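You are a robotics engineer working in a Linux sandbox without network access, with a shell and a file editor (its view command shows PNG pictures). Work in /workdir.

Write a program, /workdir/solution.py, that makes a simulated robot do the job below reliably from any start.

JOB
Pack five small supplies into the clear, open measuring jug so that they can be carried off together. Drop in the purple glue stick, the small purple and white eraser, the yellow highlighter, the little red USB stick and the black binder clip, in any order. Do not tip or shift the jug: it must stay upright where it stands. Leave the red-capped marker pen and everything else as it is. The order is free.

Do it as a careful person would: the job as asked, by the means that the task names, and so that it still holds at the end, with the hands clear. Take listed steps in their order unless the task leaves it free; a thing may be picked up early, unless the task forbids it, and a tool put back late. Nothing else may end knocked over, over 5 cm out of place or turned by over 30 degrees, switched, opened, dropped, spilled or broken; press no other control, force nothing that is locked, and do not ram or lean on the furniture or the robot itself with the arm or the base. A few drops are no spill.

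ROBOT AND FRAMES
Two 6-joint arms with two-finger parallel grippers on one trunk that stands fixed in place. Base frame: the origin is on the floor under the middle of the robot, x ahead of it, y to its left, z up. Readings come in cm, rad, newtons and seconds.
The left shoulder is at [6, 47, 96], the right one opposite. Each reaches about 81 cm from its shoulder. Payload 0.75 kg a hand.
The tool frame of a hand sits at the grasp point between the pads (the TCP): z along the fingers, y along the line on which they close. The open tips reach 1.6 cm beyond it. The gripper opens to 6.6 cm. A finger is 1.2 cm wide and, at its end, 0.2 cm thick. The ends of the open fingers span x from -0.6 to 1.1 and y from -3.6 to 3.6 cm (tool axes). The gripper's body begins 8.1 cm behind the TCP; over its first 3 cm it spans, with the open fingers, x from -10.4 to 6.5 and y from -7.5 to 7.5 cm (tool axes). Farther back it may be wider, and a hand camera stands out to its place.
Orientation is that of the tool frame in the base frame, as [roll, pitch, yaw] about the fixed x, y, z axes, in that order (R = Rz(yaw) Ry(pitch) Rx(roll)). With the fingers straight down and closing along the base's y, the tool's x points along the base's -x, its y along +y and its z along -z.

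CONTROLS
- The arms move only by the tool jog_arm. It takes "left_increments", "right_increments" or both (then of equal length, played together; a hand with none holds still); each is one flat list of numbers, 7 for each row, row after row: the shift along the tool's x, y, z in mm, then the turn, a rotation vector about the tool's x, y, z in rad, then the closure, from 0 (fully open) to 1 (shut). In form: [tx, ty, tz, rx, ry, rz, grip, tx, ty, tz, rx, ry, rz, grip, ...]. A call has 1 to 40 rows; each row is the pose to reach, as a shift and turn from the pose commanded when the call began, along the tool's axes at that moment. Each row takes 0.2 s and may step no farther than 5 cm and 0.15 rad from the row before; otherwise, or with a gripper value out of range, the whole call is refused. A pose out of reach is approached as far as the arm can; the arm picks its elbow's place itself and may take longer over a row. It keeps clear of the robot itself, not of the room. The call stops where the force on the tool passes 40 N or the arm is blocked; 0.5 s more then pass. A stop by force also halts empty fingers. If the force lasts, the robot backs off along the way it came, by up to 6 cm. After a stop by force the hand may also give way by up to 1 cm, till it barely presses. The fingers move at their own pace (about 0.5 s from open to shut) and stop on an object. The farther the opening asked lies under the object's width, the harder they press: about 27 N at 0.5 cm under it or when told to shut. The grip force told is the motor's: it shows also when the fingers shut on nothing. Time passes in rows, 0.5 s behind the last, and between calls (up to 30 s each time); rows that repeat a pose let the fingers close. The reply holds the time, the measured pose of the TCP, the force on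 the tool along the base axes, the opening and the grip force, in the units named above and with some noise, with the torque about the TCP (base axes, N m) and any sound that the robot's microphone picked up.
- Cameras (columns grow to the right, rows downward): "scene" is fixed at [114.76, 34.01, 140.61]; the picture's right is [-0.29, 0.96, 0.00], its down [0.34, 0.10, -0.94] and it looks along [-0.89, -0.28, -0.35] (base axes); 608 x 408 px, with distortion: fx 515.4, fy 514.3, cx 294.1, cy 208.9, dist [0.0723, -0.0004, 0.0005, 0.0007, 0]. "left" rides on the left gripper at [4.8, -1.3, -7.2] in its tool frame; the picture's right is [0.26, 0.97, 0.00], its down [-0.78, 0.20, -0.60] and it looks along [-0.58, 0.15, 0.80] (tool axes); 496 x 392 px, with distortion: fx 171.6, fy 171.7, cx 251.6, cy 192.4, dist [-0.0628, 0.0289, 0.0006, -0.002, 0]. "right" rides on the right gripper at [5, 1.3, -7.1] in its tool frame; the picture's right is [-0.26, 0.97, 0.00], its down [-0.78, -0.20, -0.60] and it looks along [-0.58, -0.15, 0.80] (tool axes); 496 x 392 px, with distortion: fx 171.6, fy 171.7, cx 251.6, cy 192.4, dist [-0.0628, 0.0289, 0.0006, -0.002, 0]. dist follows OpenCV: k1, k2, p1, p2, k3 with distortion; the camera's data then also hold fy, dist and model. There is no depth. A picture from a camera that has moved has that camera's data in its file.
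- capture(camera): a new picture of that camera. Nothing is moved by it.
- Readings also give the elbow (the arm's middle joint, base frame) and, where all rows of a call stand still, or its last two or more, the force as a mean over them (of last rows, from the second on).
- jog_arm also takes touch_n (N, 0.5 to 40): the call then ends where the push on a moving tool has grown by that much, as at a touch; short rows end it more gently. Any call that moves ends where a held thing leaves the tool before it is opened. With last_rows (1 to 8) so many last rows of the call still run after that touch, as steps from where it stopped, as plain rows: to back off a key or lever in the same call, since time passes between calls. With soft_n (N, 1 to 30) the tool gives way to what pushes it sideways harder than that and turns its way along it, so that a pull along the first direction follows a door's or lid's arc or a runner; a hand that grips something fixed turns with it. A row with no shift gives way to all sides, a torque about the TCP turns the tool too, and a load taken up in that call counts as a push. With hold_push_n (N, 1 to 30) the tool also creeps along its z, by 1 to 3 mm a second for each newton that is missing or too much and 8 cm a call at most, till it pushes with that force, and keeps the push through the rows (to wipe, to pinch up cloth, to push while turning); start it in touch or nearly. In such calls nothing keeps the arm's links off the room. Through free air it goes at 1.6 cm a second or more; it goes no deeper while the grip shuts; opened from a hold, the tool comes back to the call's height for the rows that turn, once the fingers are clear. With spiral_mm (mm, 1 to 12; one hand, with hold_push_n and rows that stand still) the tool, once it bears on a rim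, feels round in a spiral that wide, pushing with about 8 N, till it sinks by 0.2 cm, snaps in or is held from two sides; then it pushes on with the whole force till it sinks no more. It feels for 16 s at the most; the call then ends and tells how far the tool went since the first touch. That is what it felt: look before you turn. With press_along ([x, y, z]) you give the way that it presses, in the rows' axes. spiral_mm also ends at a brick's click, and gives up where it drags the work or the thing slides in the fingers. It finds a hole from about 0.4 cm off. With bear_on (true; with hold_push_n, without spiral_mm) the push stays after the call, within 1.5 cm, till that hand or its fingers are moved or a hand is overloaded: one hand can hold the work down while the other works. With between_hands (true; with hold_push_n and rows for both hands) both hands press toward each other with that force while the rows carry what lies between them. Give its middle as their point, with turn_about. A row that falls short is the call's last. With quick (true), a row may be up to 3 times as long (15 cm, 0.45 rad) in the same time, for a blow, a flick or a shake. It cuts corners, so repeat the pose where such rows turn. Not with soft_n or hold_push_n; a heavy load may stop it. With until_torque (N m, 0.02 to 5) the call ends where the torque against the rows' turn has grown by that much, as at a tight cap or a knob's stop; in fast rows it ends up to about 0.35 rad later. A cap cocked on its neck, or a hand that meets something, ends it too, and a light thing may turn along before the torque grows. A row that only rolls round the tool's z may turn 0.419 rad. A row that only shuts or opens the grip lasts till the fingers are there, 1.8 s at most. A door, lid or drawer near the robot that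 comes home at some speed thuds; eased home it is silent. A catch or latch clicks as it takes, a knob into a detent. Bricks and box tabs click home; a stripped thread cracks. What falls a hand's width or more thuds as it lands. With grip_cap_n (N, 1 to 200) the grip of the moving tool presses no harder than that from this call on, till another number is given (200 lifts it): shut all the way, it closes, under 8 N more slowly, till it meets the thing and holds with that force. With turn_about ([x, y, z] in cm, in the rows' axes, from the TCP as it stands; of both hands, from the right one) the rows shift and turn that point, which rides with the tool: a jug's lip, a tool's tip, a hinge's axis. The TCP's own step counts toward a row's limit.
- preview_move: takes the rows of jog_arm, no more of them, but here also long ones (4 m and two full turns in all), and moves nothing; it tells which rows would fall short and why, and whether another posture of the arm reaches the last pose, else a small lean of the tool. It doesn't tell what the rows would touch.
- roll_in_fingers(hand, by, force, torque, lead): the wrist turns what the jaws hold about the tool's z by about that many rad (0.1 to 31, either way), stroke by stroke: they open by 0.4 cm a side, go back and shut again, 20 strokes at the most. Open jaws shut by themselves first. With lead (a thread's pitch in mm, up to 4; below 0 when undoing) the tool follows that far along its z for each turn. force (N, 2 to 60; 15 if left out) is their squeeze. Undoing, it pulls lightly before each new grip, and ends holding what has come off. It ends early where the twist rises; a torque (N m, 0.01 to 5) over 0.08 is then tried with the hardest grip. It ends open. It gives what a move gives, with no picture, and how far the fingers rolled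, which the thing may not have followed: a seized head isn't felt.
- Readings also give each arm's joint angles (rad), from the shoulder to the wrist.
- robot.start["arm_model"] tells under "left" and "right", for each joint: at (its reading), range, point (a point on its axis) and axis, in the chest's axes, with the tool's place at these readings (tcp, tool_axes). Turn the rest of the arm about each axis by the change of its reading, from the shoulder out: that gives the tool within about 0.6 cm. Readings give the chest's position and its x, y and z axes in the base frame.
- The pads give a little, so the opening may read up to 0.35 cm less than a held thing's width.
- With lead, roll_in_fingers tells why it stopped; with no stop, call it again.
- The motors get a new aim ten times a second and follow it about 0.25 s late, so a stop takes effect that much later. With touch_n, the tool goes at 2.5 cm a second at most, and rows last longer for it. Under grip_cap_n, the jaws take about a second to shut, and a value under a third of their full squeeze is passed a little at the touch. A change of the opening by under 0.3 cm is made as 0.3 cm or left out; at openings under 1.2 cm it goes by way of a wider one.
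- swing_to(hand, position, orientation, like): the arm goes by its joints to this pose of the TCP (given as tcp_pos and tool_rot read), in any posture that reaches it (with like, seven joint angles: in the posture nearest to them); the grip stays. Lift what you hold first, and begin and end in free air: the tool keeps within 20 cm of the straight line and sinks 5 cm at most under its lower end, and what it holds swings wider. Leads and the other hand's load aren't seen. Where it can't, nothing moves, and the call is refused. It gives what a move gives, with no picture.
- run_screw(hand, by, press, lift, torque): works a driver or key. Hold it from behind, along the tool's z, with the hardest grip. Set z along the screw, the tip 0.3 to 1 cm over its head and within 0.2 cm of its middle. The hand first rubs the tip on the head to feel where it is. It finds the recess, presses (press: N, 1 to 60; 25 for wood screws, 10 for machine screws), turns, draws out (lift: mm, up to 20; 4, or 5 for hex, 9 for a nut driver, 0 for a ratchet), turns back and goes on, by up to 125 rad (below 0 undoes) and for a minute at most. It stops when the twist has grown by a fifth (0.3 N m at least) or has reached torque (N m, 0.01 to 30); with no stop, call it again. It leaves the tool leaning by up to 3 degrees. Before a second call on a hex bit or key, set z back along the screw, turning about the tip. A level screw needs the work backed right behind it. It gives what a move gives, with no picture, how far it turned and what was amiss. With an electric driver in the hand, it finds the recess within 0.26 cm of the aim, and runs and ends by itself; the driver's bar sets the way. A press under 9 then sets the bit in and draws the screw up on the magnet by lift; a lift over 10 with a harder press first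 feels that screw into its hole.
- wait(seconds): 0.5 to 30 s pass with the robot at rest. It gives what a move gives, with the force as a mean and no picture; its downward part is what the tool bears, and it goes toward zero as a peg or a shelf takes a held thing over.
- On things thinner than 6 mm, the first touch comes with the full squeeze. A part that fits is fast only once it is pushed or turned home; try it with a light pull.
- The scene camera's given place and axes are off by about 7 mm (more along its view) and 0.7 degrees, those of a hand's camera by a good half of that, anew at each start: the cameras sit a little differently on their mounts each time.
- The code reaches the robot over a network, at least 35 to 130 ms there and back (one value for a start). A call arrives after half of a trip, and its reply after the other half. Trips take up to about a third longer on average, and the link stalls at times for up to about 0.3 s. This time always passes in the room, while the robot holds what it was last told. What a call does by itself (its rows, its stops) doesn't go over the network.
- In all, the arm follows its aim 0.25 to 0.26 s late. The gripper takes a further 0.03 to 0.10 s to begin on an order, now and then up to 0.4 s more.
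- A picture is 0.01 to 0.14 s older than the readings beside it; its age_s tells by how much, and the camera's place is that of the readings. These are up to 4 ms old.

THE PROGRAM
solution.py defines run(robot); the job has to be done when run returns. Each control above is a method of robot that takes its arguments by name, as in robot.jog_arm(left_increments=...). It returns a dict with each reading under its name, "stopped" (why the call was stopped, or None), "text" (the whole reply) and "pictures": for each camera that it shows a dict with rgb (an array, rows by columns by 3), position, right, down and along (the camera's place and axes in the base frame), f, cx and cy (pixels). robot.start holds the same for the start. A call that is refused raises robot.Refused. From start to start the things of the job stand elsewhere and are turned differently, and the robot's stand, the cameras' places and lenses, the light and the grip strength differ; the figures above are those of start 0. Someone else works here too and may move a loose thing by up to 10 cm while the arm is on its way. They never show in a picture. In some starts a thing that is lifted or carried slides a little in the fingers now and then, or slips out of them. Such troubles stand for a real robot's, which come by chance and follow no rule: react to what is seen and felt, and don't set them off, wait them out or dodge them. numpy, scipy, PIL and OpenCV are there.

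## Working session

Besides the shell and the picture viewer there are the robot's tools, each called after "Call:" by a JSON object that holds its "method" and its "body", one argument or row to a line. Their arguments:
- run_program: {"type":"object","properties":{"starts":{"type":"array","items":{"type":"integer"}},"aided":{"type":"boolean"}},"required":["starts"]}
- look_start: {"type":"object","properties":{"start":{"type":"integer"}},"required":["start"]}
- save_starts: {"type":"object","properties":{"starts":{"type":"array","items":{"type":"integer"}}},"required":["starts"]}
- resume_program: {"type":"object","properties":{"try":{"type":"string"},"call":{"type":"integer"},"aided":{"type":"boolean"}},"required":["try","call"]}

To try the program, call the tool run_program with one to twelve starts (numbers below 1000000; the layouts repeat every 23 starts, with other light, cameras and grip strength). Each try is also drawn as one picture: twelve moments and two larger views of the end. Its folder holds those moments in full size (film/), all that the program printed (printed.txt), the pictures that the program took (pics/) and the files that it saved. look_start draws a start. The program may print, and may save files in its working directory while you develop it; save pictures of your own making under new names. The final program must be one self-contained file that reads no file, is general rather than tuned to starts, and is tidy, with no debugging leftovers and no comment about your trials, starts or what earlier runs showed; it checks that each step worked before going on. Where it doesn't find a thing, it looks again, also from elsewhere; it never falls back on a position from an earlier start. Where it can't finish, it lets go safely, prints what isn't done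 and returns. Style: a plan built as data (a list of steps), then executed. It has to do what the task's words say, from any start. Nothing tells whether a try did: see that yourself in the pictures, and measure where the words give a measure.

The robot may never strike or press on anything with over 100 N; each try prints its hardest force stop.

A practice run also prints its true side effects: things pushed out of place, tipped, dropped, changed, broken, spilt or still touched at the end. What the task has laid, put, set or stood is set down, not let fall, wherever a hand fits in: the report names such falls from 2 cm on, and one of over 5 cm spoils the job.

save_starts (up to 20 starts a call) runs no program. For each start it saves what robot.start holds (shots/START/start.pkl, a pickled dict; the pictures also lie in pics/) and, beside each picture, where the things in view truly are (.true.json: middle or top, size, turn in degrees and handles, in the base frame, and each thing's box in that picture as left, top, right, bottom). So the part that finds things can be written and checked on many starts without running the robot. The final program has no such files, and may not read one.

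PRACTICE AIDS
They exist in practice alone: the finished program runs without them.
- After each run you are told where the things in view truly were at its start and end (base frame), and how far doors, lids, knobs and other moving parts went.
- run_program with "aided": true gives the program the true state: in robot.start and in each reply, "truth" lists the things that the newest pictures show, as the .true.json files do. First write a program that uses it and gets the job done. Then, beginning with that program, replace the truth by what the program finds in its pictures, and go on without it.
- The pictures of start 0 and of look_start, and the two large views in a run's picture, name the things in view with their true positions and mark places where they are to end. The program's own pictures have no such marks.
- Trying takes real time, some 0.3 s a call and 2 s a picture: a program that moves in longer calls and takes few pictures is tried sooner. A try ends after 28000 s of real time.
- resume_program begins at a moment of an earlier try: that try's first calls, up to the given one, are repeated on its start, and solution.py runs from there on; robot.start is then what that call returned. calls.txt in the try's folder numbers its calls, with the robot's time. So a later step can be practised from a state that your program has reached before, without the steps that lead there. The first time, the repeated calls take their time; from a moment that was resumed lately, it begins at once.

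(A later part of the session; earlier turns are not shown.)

```bash
cd /workdir/dev && wc -l src/*.py && cat src/a_base.py
```

```text
  448 src/a_base.py
   28 src/b1_bench.py
   72 src/b2_jug.py
  176 src/b3_things.py
  181 src/c_plan.py
  271 src/d_job.py
 1176 total
"""Pack five small supplies into the measuring jug.

Lengths are in cm and angles in rad, in the base frame. A tool pose is the vector
[x, y, z, lean about x, lean about y, yaw]; with its last three at zero the fingers
point straight down and close along y.
"""
import itertools
from collections import namedtuple

import cv2
import numpy as np
from scipy.ndimage import map_coordinates
from scipy.optimize import least_squares, minimize
from scipy.spatial.transform import Rotation

UP = np.array([0.0, 0.0, 1.0])
FINGERS_DOWN = np.diag([-1.0, 1.0, -1.0])
TABLE_Z = 85.0
BENCH_DEPTH = 38.0
COMPASS = np.array([[np.cos(angle), np.sin(angle)] for angle in np.radians(np.arange(0, 360, 15))])

# Reach that is left unused: along a nearly straight arm the joints' friction reads as a large force.
ELBOW_SPARE = 4.2
OPEN_WIDTH = 6.6
TIP = np.array([0.25, 0.0, 1.6])
# Cross sections of a finger: z, x from, x to, then y from and y to beyond half the opening.
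FINGER_SECTIONS = np.array([
    [1.6, -0.25, 0.75, 0.0, 0.15],
    [-3.4, -2.05, 2.2, 0.45, 2.2],
    [-4.5, -2.45, 3.1, 0.55, 2.6],
    [-5.7, -2.8, 3.3, 0.6, 2.9],
    [-6.6, -2.8, 0.0, 0.6, 2.9],
])
# Opposite corners of the gripper's rail, its camera, its housing and the wrist.
GRIPPER_BODY = [
    ((-2.4, -7.5, -11.3), (2.4, 7.5, -8.1)),
    ((4.0, -3.0, -11.0), (6.7, 3.0, -7.0)),
    ((-12.5, -2.3, -16.0), (-6.0, 2.3, -10.8)),
    ((-3.2, -3.2, -24.0), (3.2, 3.2, -11.3)),
]
# The outline of a finger as its hand's camera sees it: x, y beyond half the opening, z.
FINGER_OUTLINE = np.array([[1.35, 1.55, -1.5], [0.75, 0.08, 1.6], [-0.25, 0.0, 1.6], [-2.41, 0.6, -4.5]])


# ---------------------------------------------------------------- geometry

def unit(v):
    return v / np.maximum(np.linalg.norm(v, axis=-1, keepdims=True), 1e-9)


def dot(a, b):
    return np.sum(a * b, axis=-1)


def wrap(angle, period=2 * np.pi):
    return (angle + period / 2) % period - period / 2


def turn(rotation_vector):
    return Rotation.from_rotvec(rotation_vector).as_matrix()


def heading(angle):
    return np.stack([np.cos(angle), np.sin(angle), np.zeros_like(angle)], axis=-1)


def on_table(xy, height=0.0):
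    return np.array([xy[0], xy[1], TABLE_Z + height])


def combinations(*axes):
    return np.array(list(itertools.product(*axes)), dtype=float)


def box_edges(low, high, spacing=1.2):
    """Points along the twelve edges of a box."""
    axes = [np.linspace(a, b, int(np.ceil((b - a) / spacing)) + 1) for a, b in zip(low, high)]
    points = combinations(*axes)
    return points[(np.isclose(points, low) | np.isclose(points, high)).sum(axis=1) >= 2]


def orientation(pose):
    """The rotation matrix of a pose, or of each of many."""
    return turn(pose[..., 3:] * [1, 1, 0]) @ turn(pose[..., 3:] * UP) @ FINGERS_DOWN


def as_pose(position, rotation):
    fingers = rotation[..., 2]
    lean = unit(np.cross(fingers, UP)) * np.arccos(np.clip(-fingers[..., 2:], -1, 1))
    level = turn(-lean) @ rotation @ FINGERS_DOWN
    yaw = np.arctan2(level[..., 1, :1], level[..., 0, :1])
    return np.concatenate([position, lean[..., :2], yaw], axis=-1)


def shifted(pose, shift):
    moved = np.array(pose, dtype=float)
    moved[..., :3] += shift
    return moved


def carried(poses, points):
    """Where points of the tool frame are at each pose."""
    return poses[..., None, :3] + points @ np.swapaxes(orientation(poses), -1, -2)


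def leaning(position, yaw, lean):
    """The pose whose fingers close level and lean away from the camera's side."""
    yaw, lean = np.asarray(yaw, dtype=float), np.asarray(lean, dtype=float)
    return np.concatenate([position, np.cross(heading(yaw), UP) * lean[..., None] + yaw[..., None] * UP], axis=-1)


def drawn_back(poses, distance):
    return shifted(poses, -np.asarray(distance)[..., None] * orientation(poses)[..., 2])


def paced(poses, step, angle_step=0.1):
    """Evenly spaced poses along the line through the given ones, without the first."""
    change = np.diff(poses, axis=0)
    steps = np.maximum(np.linalg.norm(change[:, :3], axis=1) / step, np.linalg.norm(change[:, 3:], axis=1) / angle_step)
    passed = np.append(0, np.cumsum(steps + 1e-6))
    stations = np.linspace(0, passed[-1], int(np.ceil(passed[-1])) + 1)[1:]
    return np.column_stack([np.interp(stations, passed, column) for column in np.transpose(poses)])


# ---------------------------------------------------------------- pictures

def sample(image, pixels, outside=0.0):
    return map_coordinates(image, [pixels[..., 1], pixels[..., 0]], order=1, cval=outside, output=float)


def fill_hull(mask, pixels, value=1):
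    corners = np.clip(np.round(pixels), -5000, 5000).astype(np.int32)
    cv2.fillConvexPoly(mask, cv2.convexHull(corners), value)
    return mask


def grown(mask, pixels):
    kernel = cv2.getStructuringElement(cv2.MORPH_ELLIPSE, (2 * pixels + 1,) * 2)
    return cv2.dilate(mask.astype(np.uint8), kernel) > 0


class View:
    """A picture without lens distortion, with the place of its camera."""

    def __init__(self, picture, camera):
        self.camera = camera
        self.focal = np.array([picture["f"], picture.get("fy", picture["f"])])
        self.centre = np.array([picture["cx"], picture["cy"]])
        matrix = np.array([[self.focal[0], 0, self.centre[0]], [0, self.focal[1], self.centre[1]], [0, 0, 1]])
        rgb = np.ascontiguousarray(picture["rgb"], dtype=np.uint8)
        rows, columns = rgb.shape[:2]
        distortion = np.array(picture.get("dist", np.zeros(5)), dtype=float)
        x, y = cv2.initUndistortRectifyMap(matrix, distortion, None, matrix, (columns, rows), cv2.CV_32FC1)
        self.rgb = cv2.remap(rgb, x, y, cv2.INTER_CUBIC, borderMode=cv2.BORDER_REPLICATE)
        self.grey = cv2.cvtColor(self.rgb, cv2.COLOR_RGB2GRAY)
        self.free = np.zeros((rows, columns), np.uint8)
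        self.free[1:-1, 1:-1] = ((x > 0) & (x < columns - 1) & (y > 0) & (y < rows - 1))[1:-1, 1:-1]
        self.position = np.array(picture["position"], dtype=float)
        axes = np.array([picture["right"], picture["down"], picture["along"]], dtype=float)
        self.rotation = Rotation.from_matrix(axes.T).as_matrix()

    def pixels_of(self, local):
        return local[..., :2] / np.maximum(local[..., 2:], 0.2) * self.focal + self.centre

    def project(self, points):
        return self.pixels_of((points - self.position) @ self.rotation)

    def local_rays(self, pixels):
        flat = (pixels - self.centre) / self.focal
        return unit(np.concatenate([flat, np.ones_like(flat[..., :1])], axis=-1))

    def on_level(self, pixels, height=0.0):
        """Where the pixels' rays meet the level that lies this high over the table."""
        rays = self.local_rays(pixels) @ self.rotation.T
        return self.position + rays * (TABLE_Z + height - self.position[2]) / np.minimum(rays[..., 2:], -1e-3)

    def sees(self, points):
        return sample(self.free, self.project(points)) > 0.99

    def outline(self, points):
        return fill_hull(np.zeros_like(self.free), self.project(points)) > 0

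    def straight_edges(self):
        """The two ends of each straight edge, in pixels."""
        detector = cv2.createLineSegmentDetector(cv2.LSD_REFINE_STD, 0.9, 0.7, 1.5)
        found = detector.detect((255 * (self.grey / 255.0) ** 0.7).astype(np.uint8))[0]
        ends = np.zeros((0, 2, 2)) if found is None else found.reshape(-1, 2, 2).astype(float)
        keep = np.linalg.norm(ends[:, 1] - ends[:, 0], axis=1) > 14
        for share in (0.15, 0.5, 0.85):
            keep &= sample(self.free, share * ends[:, 0] + (1 - share) * ends[:, 1]) > 0.99
        return ends[keep]

    def edge_planes(self):
        """For each straight edge, the normal of its plane through the camera, and its length."""
        ends = self.straight_edges()
        rays = self.local_rays(ends)
        return unit(np.cross(rays[:, 0], rays[:, 1])), np.linalg.norm(ends[:, 1] - ends[:, 0], axis=1)


def square_up(normals, lengths, axes, spread, guesses):
    """The small turns about each edge's axes that best make the edges run along x, y or z."""
    noise = np.hypot(0.003, 0.35 / lengths)
    effect = np.cross(axes, normals[:, None])

    def agreement(angles):
        miss = np.abs(normals + np.einsum("k,nkj->nj", angles, effect)).min(axis=1)
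        return np.sqrt(lengths) @ np.exp(-0.5 * miss ** 2 / (noise ** 2 + 0.015 ** 2))

    angles = np.array(max(guesses, key=agreement))
    for sweep in range(12):
        turned = normals
        for k in reversed(range(len(angles))):
            turned = Rotation.from_rotvec(axes[:, k] * angles[k]).apply(turned)
        nearest = np.eye(3)[np.abs(turned).argmin(axis=1)]
        miss = dot(turned, nearest)
        slope = dot(axes, np.cross(turned, nearest)[:, None])
        weight = 1 / (noise * (1 + (miss / np.hypot(2 * noise, 0.03 * 0.6 ** sweep)) ** 2)) ** 2
        stiffness = (slope.T * weight) @ slope + np.diag(4 / spread ** 2)
        angles = angles - np.linalg.solve(stiffness, slope.T @ (weight * miss) + 4 * angles / spread ** 2)
    return angles


# ---------------------------------------------------------------- arms

def gripper_points(opening):
    """Points along the edges of the fingers and of the gripper's body, in the tool frame."""
    levels = np.arange(TIP[2], FINGER_SECTIONS[-1, 0], -0.8)
    sections = [np.interp(-levels, -FINGER_SECTIONS[:, 0], column) for column in FINGER_SECTIONS.T]
    finger = np.vstack([combinations((x0, x1), (y0, y1), [z]) for z, x0, x1, y0, y1 in zip(*sections)])
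    finger[:, 1] += opening / 2
    return np.vstack([finger, finger * [1, -1, 1], *(box_edges(low, high, 1.6) for low, high in GRIPPER_BODY)])


class Setback(Exception):
    """A step did not work out."""


class Arm:
    """One arm with its gripper and camera. Poses are the true ones, not the motors' readings."""

    # How far off the base, shoulder, forearm, wrist bend, wrist roll and camera mount may read.
    OFFSET_SPREAD = np.radians([1.0, 1.0, 3.5, 2.5, 3.0, 0.4, 0.4])

    def __init__(self, robot, side):
        self.robot, self.side, self.reading = robot, side, robot.start
        model = robot.start["arm_model"][side]
        points = np.array(model["point"], dtype=float)
        shoulder, elbow, wrist = points[1], points[3], points[5]
        self.shoulder = np.array(robot.start["chest position"]) + shoulder @ np.array(robot.start["chest axes"])
        self.upper_arm = np.linalg.norm(elbow - shoulder)
        self.forearm = np.linalg.norm(wrist - elbow)
        self.hand = np.linalg.norm(model["tcp"] - wrist)
        self.outward = np.sign(self.shoulder[1])
        self.offsets = np.zeros(len(self.OFFSET_SPREAD))
        self.opening = OPEN_WIDTH
        self.load = np.zeros((0, 3))
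        self.mount = None
        self.edges = []

    def read(self):
        rotation = Rotation.from_euler("xyz", self.reading[self.side + "_tool_rot"]).as_matrix()
        return np.array(self.reading[self.side + "_tcp_pos"], dtype=float), rotation

    @property
    def width(self):
        return self.reading[self.side + "_grip_width"]

    @property
    def pose(self):
        position, rotation = self.read()
        pose = as_pose(position, self.misreading(position, rotation) @ rotation)
        return self.unwound(pose, self.reading[self.side + "_joint angles"][-1])

    @property
    def shape(self):
        return np.vstack([gripper_points(self.opening), self.load])

    def bearing(self, point):
        return np.arctan2(point[..., 1] - self.shoulder[1], point[..., 0] - self.shoulder[0])

    def unwound(self, pose, wrist_roll=0.0):
        """The same pose, with the yaw by which the wrist gets there."""
        middle = self.bearing(pose) + self.outward * wrist_roll
        return np.concatenate([pose[..., :5], (middle + wrap(pose[..., 5] - middle))[..., None]], axis=-1)

    def skeleton(self, position, rotation):
        """The elbow, the wrist and the axes that the offsets turn about."""
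        wrist = position - self.hand * rotation[..., 2]
        reach = np.linalg.norm(wrist - self.shoulder, axis=-1, keepdims=True)
        ahead = (wrist - self.shoulder) / reach
        across = unit(np.cross(UP, ahead))
        along = (reach ** 2 + self.upper_arm ** 2 - self.forearm ** 2) / (2 * reach)
        rise = np.sqrt(np.maximum(self.upper_arm ** 2 - along ** 2, 0))
        elbow = self.shoulder + along * ahead + rise * np.cross(ahead, across)
        forearm = unit(wrist - elbow)
        x, y, z = np.moveaxis(rotation, -1, 0)
        axes = [np.broadcast_to(UP, z.shape), across, forearm, unit(np.cross(forearm, z)), z, x, y]
        return elbow, wrist, np.stack(axes, axis=-2)

    def misreading(self, position, rotation, joints=5):
        """The turn from the orientation that is read to the true one."""
        axes = self.skeleton(position, rotation)[2]
        total = np.eye(3)
        for k in range(joints):
            total = total @ turn(axes[..., k, :] * self.offsets[k])
        return total

    def as_read(self, poses):
        position, wanted = poses[..., :3], orientation(poses)
        rotation = wanted
        for _ in range(2):
            rotation = np.swapaxes(self.misreading(position, rotation), -1, -2) @ wanted
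        return position, rotation

    def slack(self, poses):
        """What is left to the arm's limits (cm, or steps of 0.1 rad): in stretch, and in all."""
        _, wrist, axes = self.skeleton(*self.as_read(poses))
        _, across, forearm, bend_axis, z, _, y = np.moveaxis(axes, -2, 0)
        reach = self.upper_arm + self.forearm - ELBOW_SPARE - np.linalg.norm(wrist - self.shoulder, axis=-1)
        bend = np.arccos(np.clip(dot(forearm, z), -1, 1))
        twist = np.arccos(np.clip(dot(across, bend_axis), -1, 1))
        yaw = poses[..., 5] - self.bearing(poses)
        roll = yaw + wrap(np.arctan2(dot(np.cross(y, bend_axis), z), dot(y, bend_axis)) - yaw)
        stretch = np.minimum(reach, 10 * (2.13 - bend))
        return stretch, np.min([stretch, 10 * (bend - 0.4), 10 * (1.4 - twist), 10 * (2.95 - np.abs(roll))], axis=0)

    def within_reach(self, poses, distance=0.0):
        """The poses drawn back by distance, the fingers leant away from the shoulder as far as the arm needs it."""
        poses = np.array(poses, dtype=float)
        away = np.cross(heading(self.bearing(poses)), UP)
        for _ in range(30):
            short = np.maximum(-self.slack(drawn_back(poses, distance))[0], 0)
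            if short.max() < 0.05:
                break
            poses[..., 3:] += away * np.minimum(short / (self.hand + distance), 0.1)[..., None]
        return drawn_back(poses, distance)

    def jog(self, increments, **options):
        rows = np.column_stack([increments, np.full(len(increments), 1 - self.opening / OPEN_WIDTH)])
        self.reading = self.robot.jog_arm(**{self.side + "_increments": rows.ravel().tolist()}, **options)
        return self.reading["stopped"]

    def follow(self, poses, step=2.5, **options):
        """Move through the poses, by step each row. Returns why the move was stopped, if it was."""
        while len(poses):
            poses = paced(np.vstack([self.pose, poses]), step)
            position, rotation = self.read()
            positions, rotations = self.as_read(poses[:20])
            turns = Rotation.from_matrix(rotation.T @ rotations).as_rotvec()
            if self.jog(np.hstack([10 * (positions - position) @ rotation, turns]), **options):
                return self.reading["stopped"]
            poses = poses[20:]
            if len(poses) and len(paced([self.pose, poses[0]], 2.5)) > 3:
                return f"the {self.side} hand falls behind its way"
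        return None

    def move(self, poses, step=2.5, tolerance=0.8):
        """Move through the poses, and make up for what the soft joints lack of the last one."""
        goal = np.atleast_2d(poses)[-1]
        for _ in range(4):
            if self.follow(poses, step):
                raise Setback(self.reading["stopped"])
            if np.linalg.norm((self.pose - goal) * [1, 1, 0.6, 5, 5, 3]) < tolerance:
                return
            poses = goal
        if np.linalg.norm((self.pose - goal)[:3]) > tolerance + 1.0:
            raise Setback(f"the {self.side} hand does not get where it should")

    def set_opening(self, opening):
        self.opening = float(np.clip(opening, 0, OPEN_WIDTH))
        self.jog(np.zeros((3, 6)))

    def snapshot(self, picture=None):
        """A picture of this hand's camera, with the hand's readings."""
        picture = picture or self.robot.capture(camera=self.side)["pictures"][self.side]
        return View(picture, self.side), *self.read(), self.width

    def calibrate(self, snapshots):
        """Learn the camera's place from the open fingers and the offsets from the room's edges."""
        self.mount = self.find_mount(snapshots)
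        for snapshot in snapshots:
            self.note_edges(*snapshot)
        steps = np.radians(np.arange(-9, 9.1, 1.5))
        self.fit_offsets(combinations([0], [0], steps, steps[1:-1], steps, [0], [0]))
        return [self.place_camera(*snapshot[:3]) for snapshot in snapshots]

    def look(self):
        snapshot = self.snapshot()
        self.note_edges(*snapshot)
        self.fit_offsets([self.offsets])
        return self.place_camera(*snapshot[:3])

    def find_mount(self, snapshots):
        lens = snapshots[0][0]
        given = np.mean([(view.position - at) @ rotation for view, at, rotation, _ in snapshots], axis=0)
        axes = Rotation.from_matrix([rotation.T @ view.rotation for view, _, rotation, _ in snapshots])
        axes = axes.mean().as_matrix()
        blend = np.mean([view.grey for view, _, _, _ in snapshots], axis=0)
        points, normals = [], []
        for side in (-1, 1):
            corners = (FINGER_OUTLINE + [0, OPEN_WIDTH / 2, 0]) * [1, side, 1]
            for a, b, count in zip(corners, corners[1:], (10, 4, 12)):
                along = side * unit(lens.pixels_of((b - given) @ axes) - lens.pixels_of((a - given) @ axes))
                points.extend(np.linspace(a, b, count + 2)[1:-1])
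                normals.extend([[-along[1], along[0]]] * count)
        points, normals = np.array(points), np.array(normals)

        def contrast(places, image, gap):
            pixels = lens.pixels_of((points - places[..., None, :]) @ axes)
            outer, inner = sample(image, pixels + gap * normals), sample(image, pixels - gap * normals)
            return np.mean((outer - inner) / np.sqrt(outer + inner + 10), axis=-1)

        steps = np.arange(-1.8, 1.81, 0.15)
        places = given + combinations(steps, steps, steps)
        rough = places[contrast(places, cv2.GaussianBlur(blend, (0, 0), 1.5), 3).argmax()]
        sharp = cv2.GaussianBlur(blend, (0, 0), 0.8)
        simplex = np.vstack([rough, rough + 0.1 * np.eye(3)])
        best = minimize(lambda place: -contrast(place, sharp, 1), rough, method="Nelder-Mead",
                        options={"initial_simplex": simplex, "xatol": 0.005})
        return best.x, axes

    def note_edges(self, view, position, rotation, width):
        """Blank out the gripper and its load, and keep the straight edges of the rest."""
        place, axes = self.mount
        view.free[int(0.86 * len(view.free)):] = 0
        for side, k in itertools.product((-1, 1), range(len(FINGER_SECTIONS) - 1)):
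            corners = [[x, side * (width / 2 + y), z + 0.1] for z, x0, x1, y0, y1 in FINGER_SECTIONS[k:k + 2]
                       for x in (x0 - 0.12, x1 + 0.12) for y in (y0 - 0.12, y1 + 0.12)]
            fill_hull(view.free, view.pixels_of((corners - place) @ axes), 0)
        if len(self.load):
            fill_hull(view.free, view.pixels_of((self.load - place) @ axes), 0)
        if position[2] > TABLE_Z + 15:
            normals, lengths = view.edge_planes()
            joint_axes = np.tile(self.skeleton(position, rotation)[2], (len(lengths), 1, 1))
            self.edges.append((normals @ (rotation @ axes).T, lengths, joint_axes))

    def fit_offsets(self, guesses):
        normals, lengths, axes = (np.concatenate(column) for column in zip(*self.edges))
        if len(lengths) > 20:
            self.offsets = square_up(normals, lengths, axes, self.OFFSET_SPREAD, guesses)

    def place_camera(self, view, position, rotation):
        place, axes = self.mount
        view.position = position + self.misreading(position, rotation) @ rotation @ place
        view.rotation = self.misreading(position, rotation, len(self.offsets)) @ rotation @ axes
        return view
```

```bash
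cd /workdir/dev && cat src/c_plan.py
```

```text
# ---------------------------------------------------------------- planning moves

# The back of the bench, which the hands keep out of: opposite corners, from the bench's near left corner.
EQUIPMENT = [
    ((27.0, -83.5, 0.0), (34.0, -78.5, 70.0)),
    ((31.5, -160.0, 0.0), (70.0, -78.5, 70.0)),
    ((27.5, -78.5, 0.0), (70.0, -38.0, 2.0)),
]
TRAVEL_ROOM = 2.5

Grasp = namedtuple("Grasp", "arm thing pose opening")


class World:
    """What is known of the bench and of the things on it."""

    def __init__(self):
        self.bench = None
        self.jug = None
        self.handles = []
        self.things = {}
        self.packed = []

    def boxes(self):
        """The obstacles but for the jug's wall: name, origin, yaw, two corners and an extra margin."""
        yield "table", self.bench, 0.0, (-50, -200, -20), (100, 50, 0), 0.0
        for low, high in EQUIPMENT:
            yield "equipment", self.bench, 0.0, low, high, 1.0
        for angle in self.handles:
            yield "handle", self.jug, angle, (5.7, -1.1, 2.0), (10.1, 1.1, 13.2), 1.0
            yield "spout", self.jug, angle, (-7.3, -1.5, 11.5), (-5.7, 1.5, JUG_HEIGHT), 1.0
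        for name, thing in self.things.items():
            yield name, thing.xy, thing.yaw, *whole_box(thing.form), 0.8 if thing.form.shape == "upright" else 0.0

    def room(self, poses, shape, ignore=()):
        """At each pose, how far the points of the shape keep from all obstacles and their margins."""
        points = carried(poses, shape)
        height = points[..., 2] - TABLE_Z
        off_wall = np.linalg.norm(points[..., :2] - self.jug, axis=-1) - jug_radius(np.minimum(height, JUG_HEIGHT))
        least = np.hypot(off_wall + 0.1, np.maximum(height - JUG_HEIGHT, 0)).min(axis=-1) - 1.1
        for name, origin, yaw, low, high, margin in self.boxes():
            if name not in ignore:
                local = (points - on_table(origin)) @ turn(yaw * UP)
                gap = np.maximum(np.maximum(low - local, local - high), 0)
                least = np.minimum(least, np.sqrt(np.einsum("...k,...k", gap, gap).min(axis=-1)) - margin - 0.1)
        return least


def plan_route(world, arm, goal):
    """The roomiest of a few ways to the goal: straight, over the top, or by the free strip of the bench."""
    shape = arm.shape

    def legs(pose):
        rise = TABLE_Z + JUG_HEIGHT + 4.5 - carried(pose, shape)[:, 2].min()
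        high = shifted(pose, max(rise, 0) * UP)
        return [], [high], [high, shifted(high, [world.bench[0] + 10 - high[0], 0, 1.5])]

    start, options = arm.pose, []
    for first, last in itertools.product(legs(start), legs(goal)):
        path = arm.within_reach(paced([start, *first, *last[::-1], goal], 2.0))
        room = np.minimum(world.room(path, shape), arm.slack(path)[1] + TRAVEL_ROOM)
        risk = np.sum(np.maximum(TRAVEL_ROOM - room, 0) ** 3)
        if len(arm.load):
            risk += 0.01 * np.sum(np.maximum(world.bench[0] + 7 - path[:, 0], 0) ** 2)
        if room.min() > min(0.3, room[0] - 0.1):
            options.append((risk + 0.02 * len(path), path))
        if risk < 0.1:
            break
    if not options:
        raise Setback(f"the {arm.side} hand has no free way")
    return min(options, key=lambda option: option[0])[1]


def plan_retreat(world, arm, ignore):
    """The way into free air: straight up or, where that is tighter, back along the fingers."""
    distances = np.arange(1.0, 20)
    poses = np.tile(arm.pose, (len(distances), 1))
    options = []
    for path in (arm.within_reach(shifted(poses, distances[:, None] * UP)), arm.within_reach(poses, distances)):
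        room = world.room(path, arm.shape, ("table", *ignore))
        free = (room > TRAVEL_ROOM) & (distances >= 6)
        count = free.argmax() + 1 if free.any() else len(path)
        options.append((np.sum(np.maximum(1.5 - room[:count], 0) ** 2), path[:count]))
    return min(options, key=lambda option: option[0])[1]


def plan_drop(world, arm, load, width):
    """The pose at which to let go of a load, low in the jug's mouth and end first, and how awkward it is."""
    deepest = min(3.0 + 6.0 * len(world.packed), JUG_HEIGHT - 2.5)
    swing, lean, height = combinations(np.radians([0, -15, 15]), np.radians(np.arange(15, 66, 5)),
                                       np.arange(deepest, JUG_HEIGHT + 1)).T
    poses = leaning(np.zeros((len(lean), 3)), arm.bearing(world.jug) + swing, lean)
    points = carried(poses, load)
    middle, bottom = points.mean(axis=1), points[..., 2].min(axis=1)
    low = points[..., 2:] < bottom[:, None, None] + 1.8
    poses[:, :2] = world.jug - (0.65 * middle + 0.35 * (points * low).sum(axis=1) / low.sum(axis=1))[:, :2]
    poses[:, 2] = TABLE_Z + height - bottom
    breadth = np.linalg.norm((points - middle[:, None])[..., :2], axis=-1).max(axis=1)
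    above = shifted(poses, (JUG_HEIGHT + 1 - height)[:, None] * UP)
    usable = np.flatnonzero((arm.slack(poses)[1] > 0) & (arm.slack(above)[1] > -1) & (breadth < 5.6))
    if len(usable):
        room = world.room(poses[usable], np.vstack([gripper_points(width + 1.4), load]))
        cost = (0.12 * height + 0.7 * np.abs(swing) + 0.5 * lean + 0.6 * np.maximum(breadth - 3.3, 0) ** 2)[usable]
        cost = np.where(room > 0.2, cost + 2 * np.maximum(1.1 - room, 0), np.inf)
        if np.isfinite(cost.min()):
            return poses[usable[cost.argmin()]], cost.min()
    return None, np.inf


def load_of(thing, pose):
    """The thing's box in the frame of a tool that grips it at this pose."""
    return (from_thing(thing, box_edges(*whole_box(thing.form))) - pose[:3]) @ orientation(pose)


def approach(grasp, distances):
    return grasp.arm.within_reach(np.tile(grasp.pose, (len(distances), 1)), np.array(distances, dtype=float))


def possible_grasps(arm, thing):
    """The grasps of a thing that are in the arm's reach, each with how awkward it is."""
    form = thing.form
    if form.shape == "upright":
        yaws, skews, rolls, pitches, best_pitch = np.arange(0, 360, 15), [0], [0], np.arange(-20, 61, 10), 0.5
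    else:
        yaws, skews, rolls, pitches = [0, 180], [0, -12, 12, -25, 25], [0, -7, 7, -14, 14, -22, 22], range(-30, 41, 10)
        best_pitch = -0.3 if form.length + form.tail > 8 else 0.0
    *angles, grip, play = combinations(yaws, skews, rolls, pitches, form.grips, [2.8, 1.5]).T
    yaw, skew, roll, pitch = np.radians(angles)
    opening = np.minimum(form.width + play + 2 * np.abs(skew), OPEN_WIDTH)
    rotation = Rotation.from_euler("xyz", np.column_stack([roll, -pitch, thing.yaw + yaw + skew])).as_matrix()
    rotation = rotation @ FINGERS_DOWN
    target = from_thing(thing, np.outer(grip, [1, 0, 0]) + colour_level(form) * UP)
    tip_height = opening / 2 * np.abs(np.sin(roll)) + 0.5 * np.abs(np.sin(pitch))
    beyond = 1.8 if form.shape == "upright" else ((form.height / 2 - tip_height) / -rotation[:, 2, 2])[:, None]
    poses = arm.unwound(as_pose(target + beyond * rotation[..., 2] - rotation @ TIP, rotation))
    slack, wrist_roll = arm.slack(poses)[1], np.abs(poses[:, 5] - arm.bearing(poses))
    cost = (1.3 * np.abs(pitch - best_pitch) + 5 * np.abs(roll) + 4 * np.abs(skew) + 0.8 * (play < 2)
            + 0.6 * np.abs(grip - form.grips[0]) / (form.length + form.tail) + 0.1 * wrist_roll
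            + 0.2 * np.maximum(1 - slack, 0) + 0.01 * np.linalg.norm(target - arm.shoulder, axis=1))
    holds = tip_height + form.width / 2 * np.abs(np.sin(roll)) < 0.8 * form.height
    return [(cost[k], Grasp(arm, thing, poses[k], opening[k])) for k in np.flatnonzero(holds & (slack > 0))]


def plan_grasp(world, arms, thing, failed):
    """The easiest grasp that has room and from which the thing can go into the jug, unlike those that failed."""
    def repeats(grasp):
        return sum(old.arm is grasp.arm and np.linalg.norm((old.pose - grasp.pose) * [1, 1, 1, 5, 5, 5]) < 2.5
                   for old in failed)

    options = [(cost + 1.5 * repeats(grasp), grasp) for arm in arms for cost, grasp in possible_grasps(arm, thing)]
    best, least, give_up, ignore = None, np.inf, np.inf, ("table", thing.form.name)
    for cost, grasp in sorted(options, key=lambda option: option[0]):
        if cost > give_up:
            break
        shape = gripper_points(grasp.opening)
        room = world.room(grasp.pose, shape, ignore)
        if room < 0.1 or cost + 1.5 * max(1.5 - room, 0) ** 2 > give_up:
            continue
        path = approach(grasp, np.linspace(0, HOVER, 9))
        room = world.room(path, shape, ignore).min()
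        if room < 0.1 or grasp.arm.slack(path)[1].min() < -0.5:
            continue
        cost += 1.5 * max(1.5 - room, 0) ** 2
        drop_cost = plan_drop(world, grasp.arm, load_of(thing, grasp.pose), thing.form.width)[1]
        if cost + drop_cost < least:
            best, least, give_up = grasp, cost + drop_cost, cost + max(drop_cost - 2.0, 0.3)
    if best is None:
        raise Setback(f"no hand can get at the {thing.form.name}")
    return best


def viewpoints(world, arm, xy, lean, beyond):
    """Poses with room from which the fingers point a little beyond a place; with a load, over the bench first."""
    found = []
    for yaw in arm.bearing(xy) - arm.outward * np.radians([0, 20, 40, -25, 70]):
        aim = leaning(on_table(xy) + beyond * heading(yaw), yaw, lean)
        poses = arm.within_reach(np.tile(aim, (8, 1)), np.linspace(24, 38, 8))
        found.extend(poses[(world.room(poses, arm.shape) > TRAVEL_ROOM) & (arm.slack(poses)[1] > -0.1)][:1])
    return sorted(found, key=lambda pose: max(world.bench[0] + 6 - pose[0], 0) if len(arm.load) else 0)
```

```bash
cd /workdir/dev && cat src/d_job.py; cat build.py recorder.py
```

```text
# ---------------------------------------------------------------- the job

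SUPPLIES = ["highlighter", "glue stick", "eraser", "USB stick", "binder clip"]
HOVER = 16.0
ATTEMPTS = 7
# Where the left hand first looks around from: x, y, z, yaw and lean. The right hand mirrors it.
LOOKOUTS = [(31, 38, 112, 0.0, 0.05), (33, 20, 112, -0.45, 0.1), (41, 30, 113, -1.57, 0.0), (40, 15, 112, -1.2, 0.2)]
REST = (28, 42, 114, 0.0, 0.0)


class Job:
    """The steps of the job. Each raises Setback unless it finds that it has worked."""

    def __init__(self, robot):
        self.arms = {side: Arm(robot, side) for side in ("left", "right")}
        self.world = World()
        self.arm = None
        self.grasp = None
        self.survey = []
        self.jug_views = {side: [] for side in self.arms}
        self.close_views = []
        self.last_seen = {}
        self.failed_grasps = []

    # Moving and looking.

    def station(self, arm, x, y, z, yaw, lean):
        return arm.within_reach(leaning([x, arm.outward * y, z], arm.outward * yaw, lean))

    def travel(self, arm, goal, tolerance=1.5):
        """Take the arm to the goal, once the other one is out of the way."""
        if self.arm not in (None, arm):
            self.rest()
        self.arm = arm
        if self.world.jug is None:
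            arm.move(arm.within_reach(paced([arm.pose, goal], 2.0)), tolerance=3.0)
        else:
            arm.move(plan_route(self.world, arm, goal), tolerance=tolerance)

    def retreat(self, *ignore):
        self.arm.move(plan_retreat(self.world, self.arm, ignore), step=1.5, tolerance=1.0)

    def rest(self):
        if self.arm:
            self.travel(self.arm, self.station(self.arm, *REST), tolerance=3.0)
            self.arm = None

    def notice(self, views, support, packed_too=False):
        """Take note of the things that the views show on the table, and return their names."""
        world = self.world
        forms = [form for form in FORMS if packed_too or form.name not in world.packed]
        seen = [one for view in views for one in sightings(view, forms, world.bench, world.jug)]
        found = {name: thing for name, (thing, quality) in identify(seen, world.things).items() if quality > support}
        world.things.update(found)
        world.packed = [name for name in world.packed if name not in found]
        return set(found)

    def sweep(self, near=None):
        """Views of the whole work strip, one by one, starting near a place."""
        places = [np.array([self.world.bench[0] + depth, y]) for y in (-36, -20, -6, 6, 20, 36) for depth in (7, 20)]
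        if near is not None:
            places = [near] + sorted(places, key=lambda xy: (xy[1] * near[1] < 0, np.linalg.norm(xy - near)))
        for xy in places:
            arm = self.arms["left" if xy[1] > 0 else "right"]
            for pose in viewpoints(self.world, arm, xy, 0.0, 0.0)[:1]:
                self.travel(arm, pose, tolerance=3.0)
                if arm.opening < OPEN_WIDTH:
                    arm.set_opening(OPEN_WIDTH)
                yield arm.look()

    # Getting to know the bench.

    def look_around(self, side):
        arm = self.arms[side]
        snapshots = [arm.snapshot()]
        for lookout in LOOKOUTS:
            self.travel(arm, self.station(arm, *lookout))
            snapshots.append(arm.snapshot())
        self.survey += arm.calibrate(snapshots)

    def locate_bench(self):
        self.world.bench = find_bench(self.survey)
        if self.world.bench is None:
            raise Setback("the edges of the bench are not to be seen")
        place, evidence = find_jug(self.survey, np.array([self.world.bench[0] + 13.5, 0]), (10.5, 25))
        if np.sum(evidence > 0.35) < 2:
            raise Setback("the jug is not to be seen")
        self.world.jug = place
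        self.world.handles = find_handle(self.survey, place)

    def locate_jug(self, side=None, beyond=4.0):
        """Measure the jug's place with the camera of the hand that is to reach into it."""
        arm, world = self.arms.get(side, self.arm), self.world
        for pose in viewpoints(world, arm, world.jug, 0.42, beyond)[:1] + viewpoints(world, arm, world.jug, 0.3, -5)[1:]:
            self.travel(arm, pose)
            view = arm.look()
            place, (there,) = find_jug([view], world.jug, (1.5, 1.5))
            other, (elsewhere,) = find_jug([view], np.array([world.bench[0] + 13.5, world.jug[1]]), (10.5, 12))
            log("jug", place, there, other, elsewhere)
            if elsewhere > max(0.4, there + 0.1):
                place, there = other, elsewhere
                self.jug_views = {side: [] for side in self.arms}
            if there > 0.25:
                self.jug_views[arm.side].append(view)
                world.jug = find_jug(self.jug_views[arm.side], place, (1.0, 1.0))[0]
                log("  fused", world.jug)
                return
        raise Setback("the jug is not to be seen")

    def locate_things(self):
        views = self.survey + self.jug_views["left"] + self.jug_views["right"]
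        self.world.handles = find_handle(views, self.world.jug)
        self.notice(views, 0.15)
        log("bench", self.world.bench, "handles", np.degrees(self.world.handles), list(self.world.things))

    # Packing one thing.

    def find(self, name):
        if name in self.world.things:
            return
        views = []
        for view in self.sweep(self.last_seen.get(name)):
            views.append(view)
            if name in self.notice(views, 0.3):
                return
        if name not in self.notice(views, 0.12):
            raise Setback(f"the {name} is not to be seen on the table")

    def aim(self, name):
        """Look at the thing from where the hand is, and bring the grasp into line with it."""
        before, pose = self.world.things[name], self.grasp.pose
        self.last_seen[name] = before.xy
        if name not in self.notice([self.arm.look()], 0.1):
            del self.world.things[name]
            raise Setback(f"the {name} is not where it was")
        now = self.world.things[name]
        turned = 0.0 if now.form.shape == "upright" else wrap(now.yaw - before.yaw, np.pi)
        log("  aim", now.xy, now.xy - before.xy, np.degrees(wrap(now.yaw - before.yaw)))
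        if now.form != before.form or np.linalg.norm(now.xy - before.xy) > 2.0 or abs(turned) > 0.2:
            self.grasp = None
            raise Setback(f"the {name} lies otherwise than it did")
        rotation = turn(turned * UP)
        pose = np.append(on_table(now.xy) + rotation @ (pose[:3] - on_table(before.xy)), rotation @ pose[3:] + turned * UP)
        self.grasp = self.grasp._replace(thing=now, pose=pose)
        path = approach(self.grasp, np.linspace(0, HOVER, 9))
        if self.world.room(path, gripper_points(self.grasp.opening), ("table", name)).min() < 0:
            raise Setback(f"the hand has no room at the {name}")

    def hover(self, name):
        self.grasp = plan_grasp(self.world, self.arms.values(), self.world.things[name], self.failed_grasps)
        log(name, self.grasp.arm.side, self.grasp.pose[:3], np.degrees(self.grasp.pose[3:]), self.grasp.opening)
        self.travel(self.grasp.arm, approach(self.grasp, [HOVER])[0], tolerance=0.8)
        self.arm.set_opening(self.grasp.opening)
        self.aim(name)

    def close_in(self, name):
        self.arm.move(approach(self.grasp, np.linspace(HOVER - 1, 5.5, 6)), step=1.5, tolerance=0.5)
        self.aim(name)

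    def grip(self, name):
        arm, thing, pose, _ = self.grasp
        if thing.form.shape == "upright":
            arm.move(approach(self.grasp, [4.5]), step=1.0, tolerance=0.3)
            arm.move(approach(self.grasp, [3, 1.5, 0]), step=0.7, tolerance=0.3)
        else:
            arm.move(approach(self.grasp, [4, 2.6]), step=0.8, tolerance=0.25)
            self.touch_down(pose)
        arm.set_opening(0.0)
        log("  grip", arm.pose[:3] - pose[:3], np.degrees(arm.pose[3:] - pose[3:]), arm.width)
        if not any(abs(arm.width + 0.1 - form.width) < 0.55 for form in FORMS if form.name == name):
            raise Setback(f"the fingers did not get the {name}")
        arm.load = load_of(self.world.things.pop(name), arm.pose)
        arm.load[:, 1] -= arm.load[:, 1].mean()

    def touch_down(self, pose):
        """Go down to the pose until the table is felt, and take the push off again."""
        arm = self.arm
        for _ in range(4):
            before = arm.pose[2]
            touched = arm.follow([drawn_back(pose, min(0.4, before - pose[2])), shifted(pose, -1.6 * UP)], 0.25, touch_n=4)
            log("  touch", arm.pose[2] - pose[2], arm.reading[arm.side + "_ft_force"], bool(touched))
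            if touched and before - arm.pose[2] < 0.15:
                break
        if arm.pose[2] > pose[2] + 1.1:
            raise Setback("the fingers met something above the table")
        arm.follow(shifted(arm.pose, 0.25 * UP))

    def check_hold(self, name):
        self.last_seen[name] = self.arm.pose[:2]
        if self.arm.width < 0.5:
            raise Setback(f"the {name} has slipped from the fingers")

    def lift(self, name):
        self.retreat()
        self.check_hold(name)

    def carry(self, name):
        self.locate_jug()
        self.check_hold(name)

    def drop(self, name):
        arm = self.arm
        pose, cost = plan_drop(self.world, arm, arm.load, arm.width)
        if pose is None:
            raise Setback(f"the {name} does not go into the jug as it is held")
        rise = TABLE_Z + JUG_HEIGHT + 3.5 - carried(pose, arm.shape)[:, 2].min()
        path = arm.within_reach(np.linspace(shifted(pose, rise * UP), pose, 8))
        self.travel(arm, path[0], tolerance=0.6)
        arm.move(path[1:3], step=1.0, tolerance=0.4)
        arm.move(path[3:], step=1.0, tolerance=0.5)
        log("  drop", pose[:3], np.degrees(pose[3:]), cost, arm.pose[:3] - pose[:3], arm.width)
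        self.check_hold(name)
        arm.set_opening(arm.width + 1.4)
        arm.load, self.grasp = arm.load[:0], None
        self.world.packed.append(name)
        arm.move(path[-2::-1], step=1.0, tolerance=1.0)

    def confirm(self, name):
        self.locate_jug()
        if name in self.notice(self.jug_views[self.arm.side][-1:], 0.4, packed_too=True):
            raise Setback(f"the {name} has landed beside the jug")

    def recover(self, name):
        """After a setback: put down what is held, and get the hand into free air."""
        arm, grasp, self.grasp = self.arm, self.grasp, None
        if arm is None or self.world.jug is None:
            return
        if len(arm.load) and arm.width < 0.5:
            self.last_seen[name], arm.load, grasp = arm.pose[:2], arm.load[:0], None
        if len(arm.load):
            self.retreat()
            self.travel(arm, approach(grasp, [HOVER])[0], tolerance=0.8)
            arm.move(approach(grasp, np.linspace(HOVER, 2.6, 6)), step=1.5)
            self.touch_down(grasp.pose)
            self.world.things[name], arm.load = grasp.thing, arm.load[:0]
        if grasp:
            self.failed_grasps.append(grasp)
            arm.set_opening(grasp.opening)
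        if self.world.room(arm.pose, arm.shape) < TRAVEL_ROOM:
            self.retreat(name)


Step = namedtuple("Step", "action arguments")


def packing_steps(job, name):
    actions = [job.find, job.hover, job.close_in, job.grip, job.lift, job.carry, job.drop, job.confirm]
    return [Step(action, (name,)) for action in actions]


def run(robot):
    job = Job(robot)
    plan = [Step(job.look_around, ("left",)), Step(job.look_around, ("right",)), Step(job.locate_bench, ()),
            *(Step(job.locate_jug, (side, beyond)) for side in ("left", "right") for beyond in (-8, 2)), Step(job.locate_things, ())]
    for name in SUPPLIES:
        plan += packing_steps(job, name)
    plan.append(Step(job.rest, ()))
    tries = dict.fromkeys(SUPPLIES, 1)
    while plan:
        step = plan.pop(0)
        try:
            step.action(*step.arguments)
        except (Setback, robot.Refused) as setback:
            print(f"{step.action.__name__}: {setback}")
            name = step.arguments[0]
            job.recover(name)
            plan = [other for other in plan if other.arguments != step.arguments]
            tries[name] += 1
            if tries[name] < 4:
                plan = packing_steps(job, name) + plan
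    print("packed", job.world.packed)
import glob,sys,re
s=''.join(open(f).read() for f in sorted(glob.glob('/workdir/dev/src/*.py')))
if 'final' in sys.argv: s=re.sub(r'^ *log\(.*\n','',s,flags=re.M)
else: s+=open('/workdir/dev/recorder.py').read()
for f in sys.argv[1:]:
    if f.endswith('.py'): s+=open(f).read()
compile(s,'solution.py','exec'); open('/workdir/solution.py','w').write(s); print(len(s.split('\n')),'lines')


# dev only
import pickle as _pk, time as _tm, traceback as _tb
np.set_printoptions(precision=2, suppress=True, linewidth=200)
_LOG = []; _T = {}
_N = [0, 0.0]
_print = print
def log(*a):
    _LOG.append('%3d %5.1f ' % tuple(_N) + ' '.join('%.2f' % x if isinstance(x, float) else str(x) for x in a))
def print(*a):
    log('PRINT', *a); _print(str(a[0])[:110], *a[1:])
_identify = identify
def identify(seen, known):
    f = _identify(seen, known)
    log('    saw', ' '.join('%s%d(%.1f,%.1f)%.2f' % (n[:3], FORMS.index(t.form), *t.xy, q) for n, (t, q) in f.items()))
    return f
class _Rec:
    def __init__(s, r): s.r = r; s.start = r.start; s.Refused = r.Refused; s.calls = [('start', {}, r.start)]
    def __getattr__(s, n):
        def f(**k):
            try: o = getattr(s.r, n)(**k)
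            except s.Refused as e:
                s.calls.append((n, k, str(e))); raise
            s.calls.append((n, k, o)); _N[0] = len(s.calls) - 1; _N[1] = o.get('time_s', _N[1])
            if o.get('stopped') and 'touch_n' not in k: log('STOP', o['stopped'])
            ex = [l for l in o.get('text', '').split('\n') if l and not l.startswith(('left', 'right', 'time', 'chest', 'stop'))]
            if ex and n != 'capture': log('TEXT', ex)
            for t in o.get('truth', []):
                if t['name'] not in ('glue stick','measuring jug','eraser','highlighter','usb stick','binder clip','marker pen'): continue
                p = np.array([*t['centre'], t.get('yaw', 0) / 10, t.get('tilt', 0) / 10]); m = t['name']
                if m not in _T or np.abs(p - _T[m]).max() > 0.09:
                    if 'pen ' not in m and 'blank' not in m: log('      truth', m, p * [1, 1, 1, 10, 10])
                    _T[m] = p
            return o
        return f
_run = run
def run(robot):
    r = _Rec(robot); t = _tm.process_time()
    try: _run(r)
    except Exception: _print(_tb.format_exc()[-700:]); log(_tb.format_exc())
    finally:
        _print('calls', _N, 'cpu %.0f' % (_tm.process_time() - t))
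        open('log.txt', 'w').write('\n'.join(_LOG) + '\n'); _pk.dump(r.calls, open('log.pkl', 'wb'))
```

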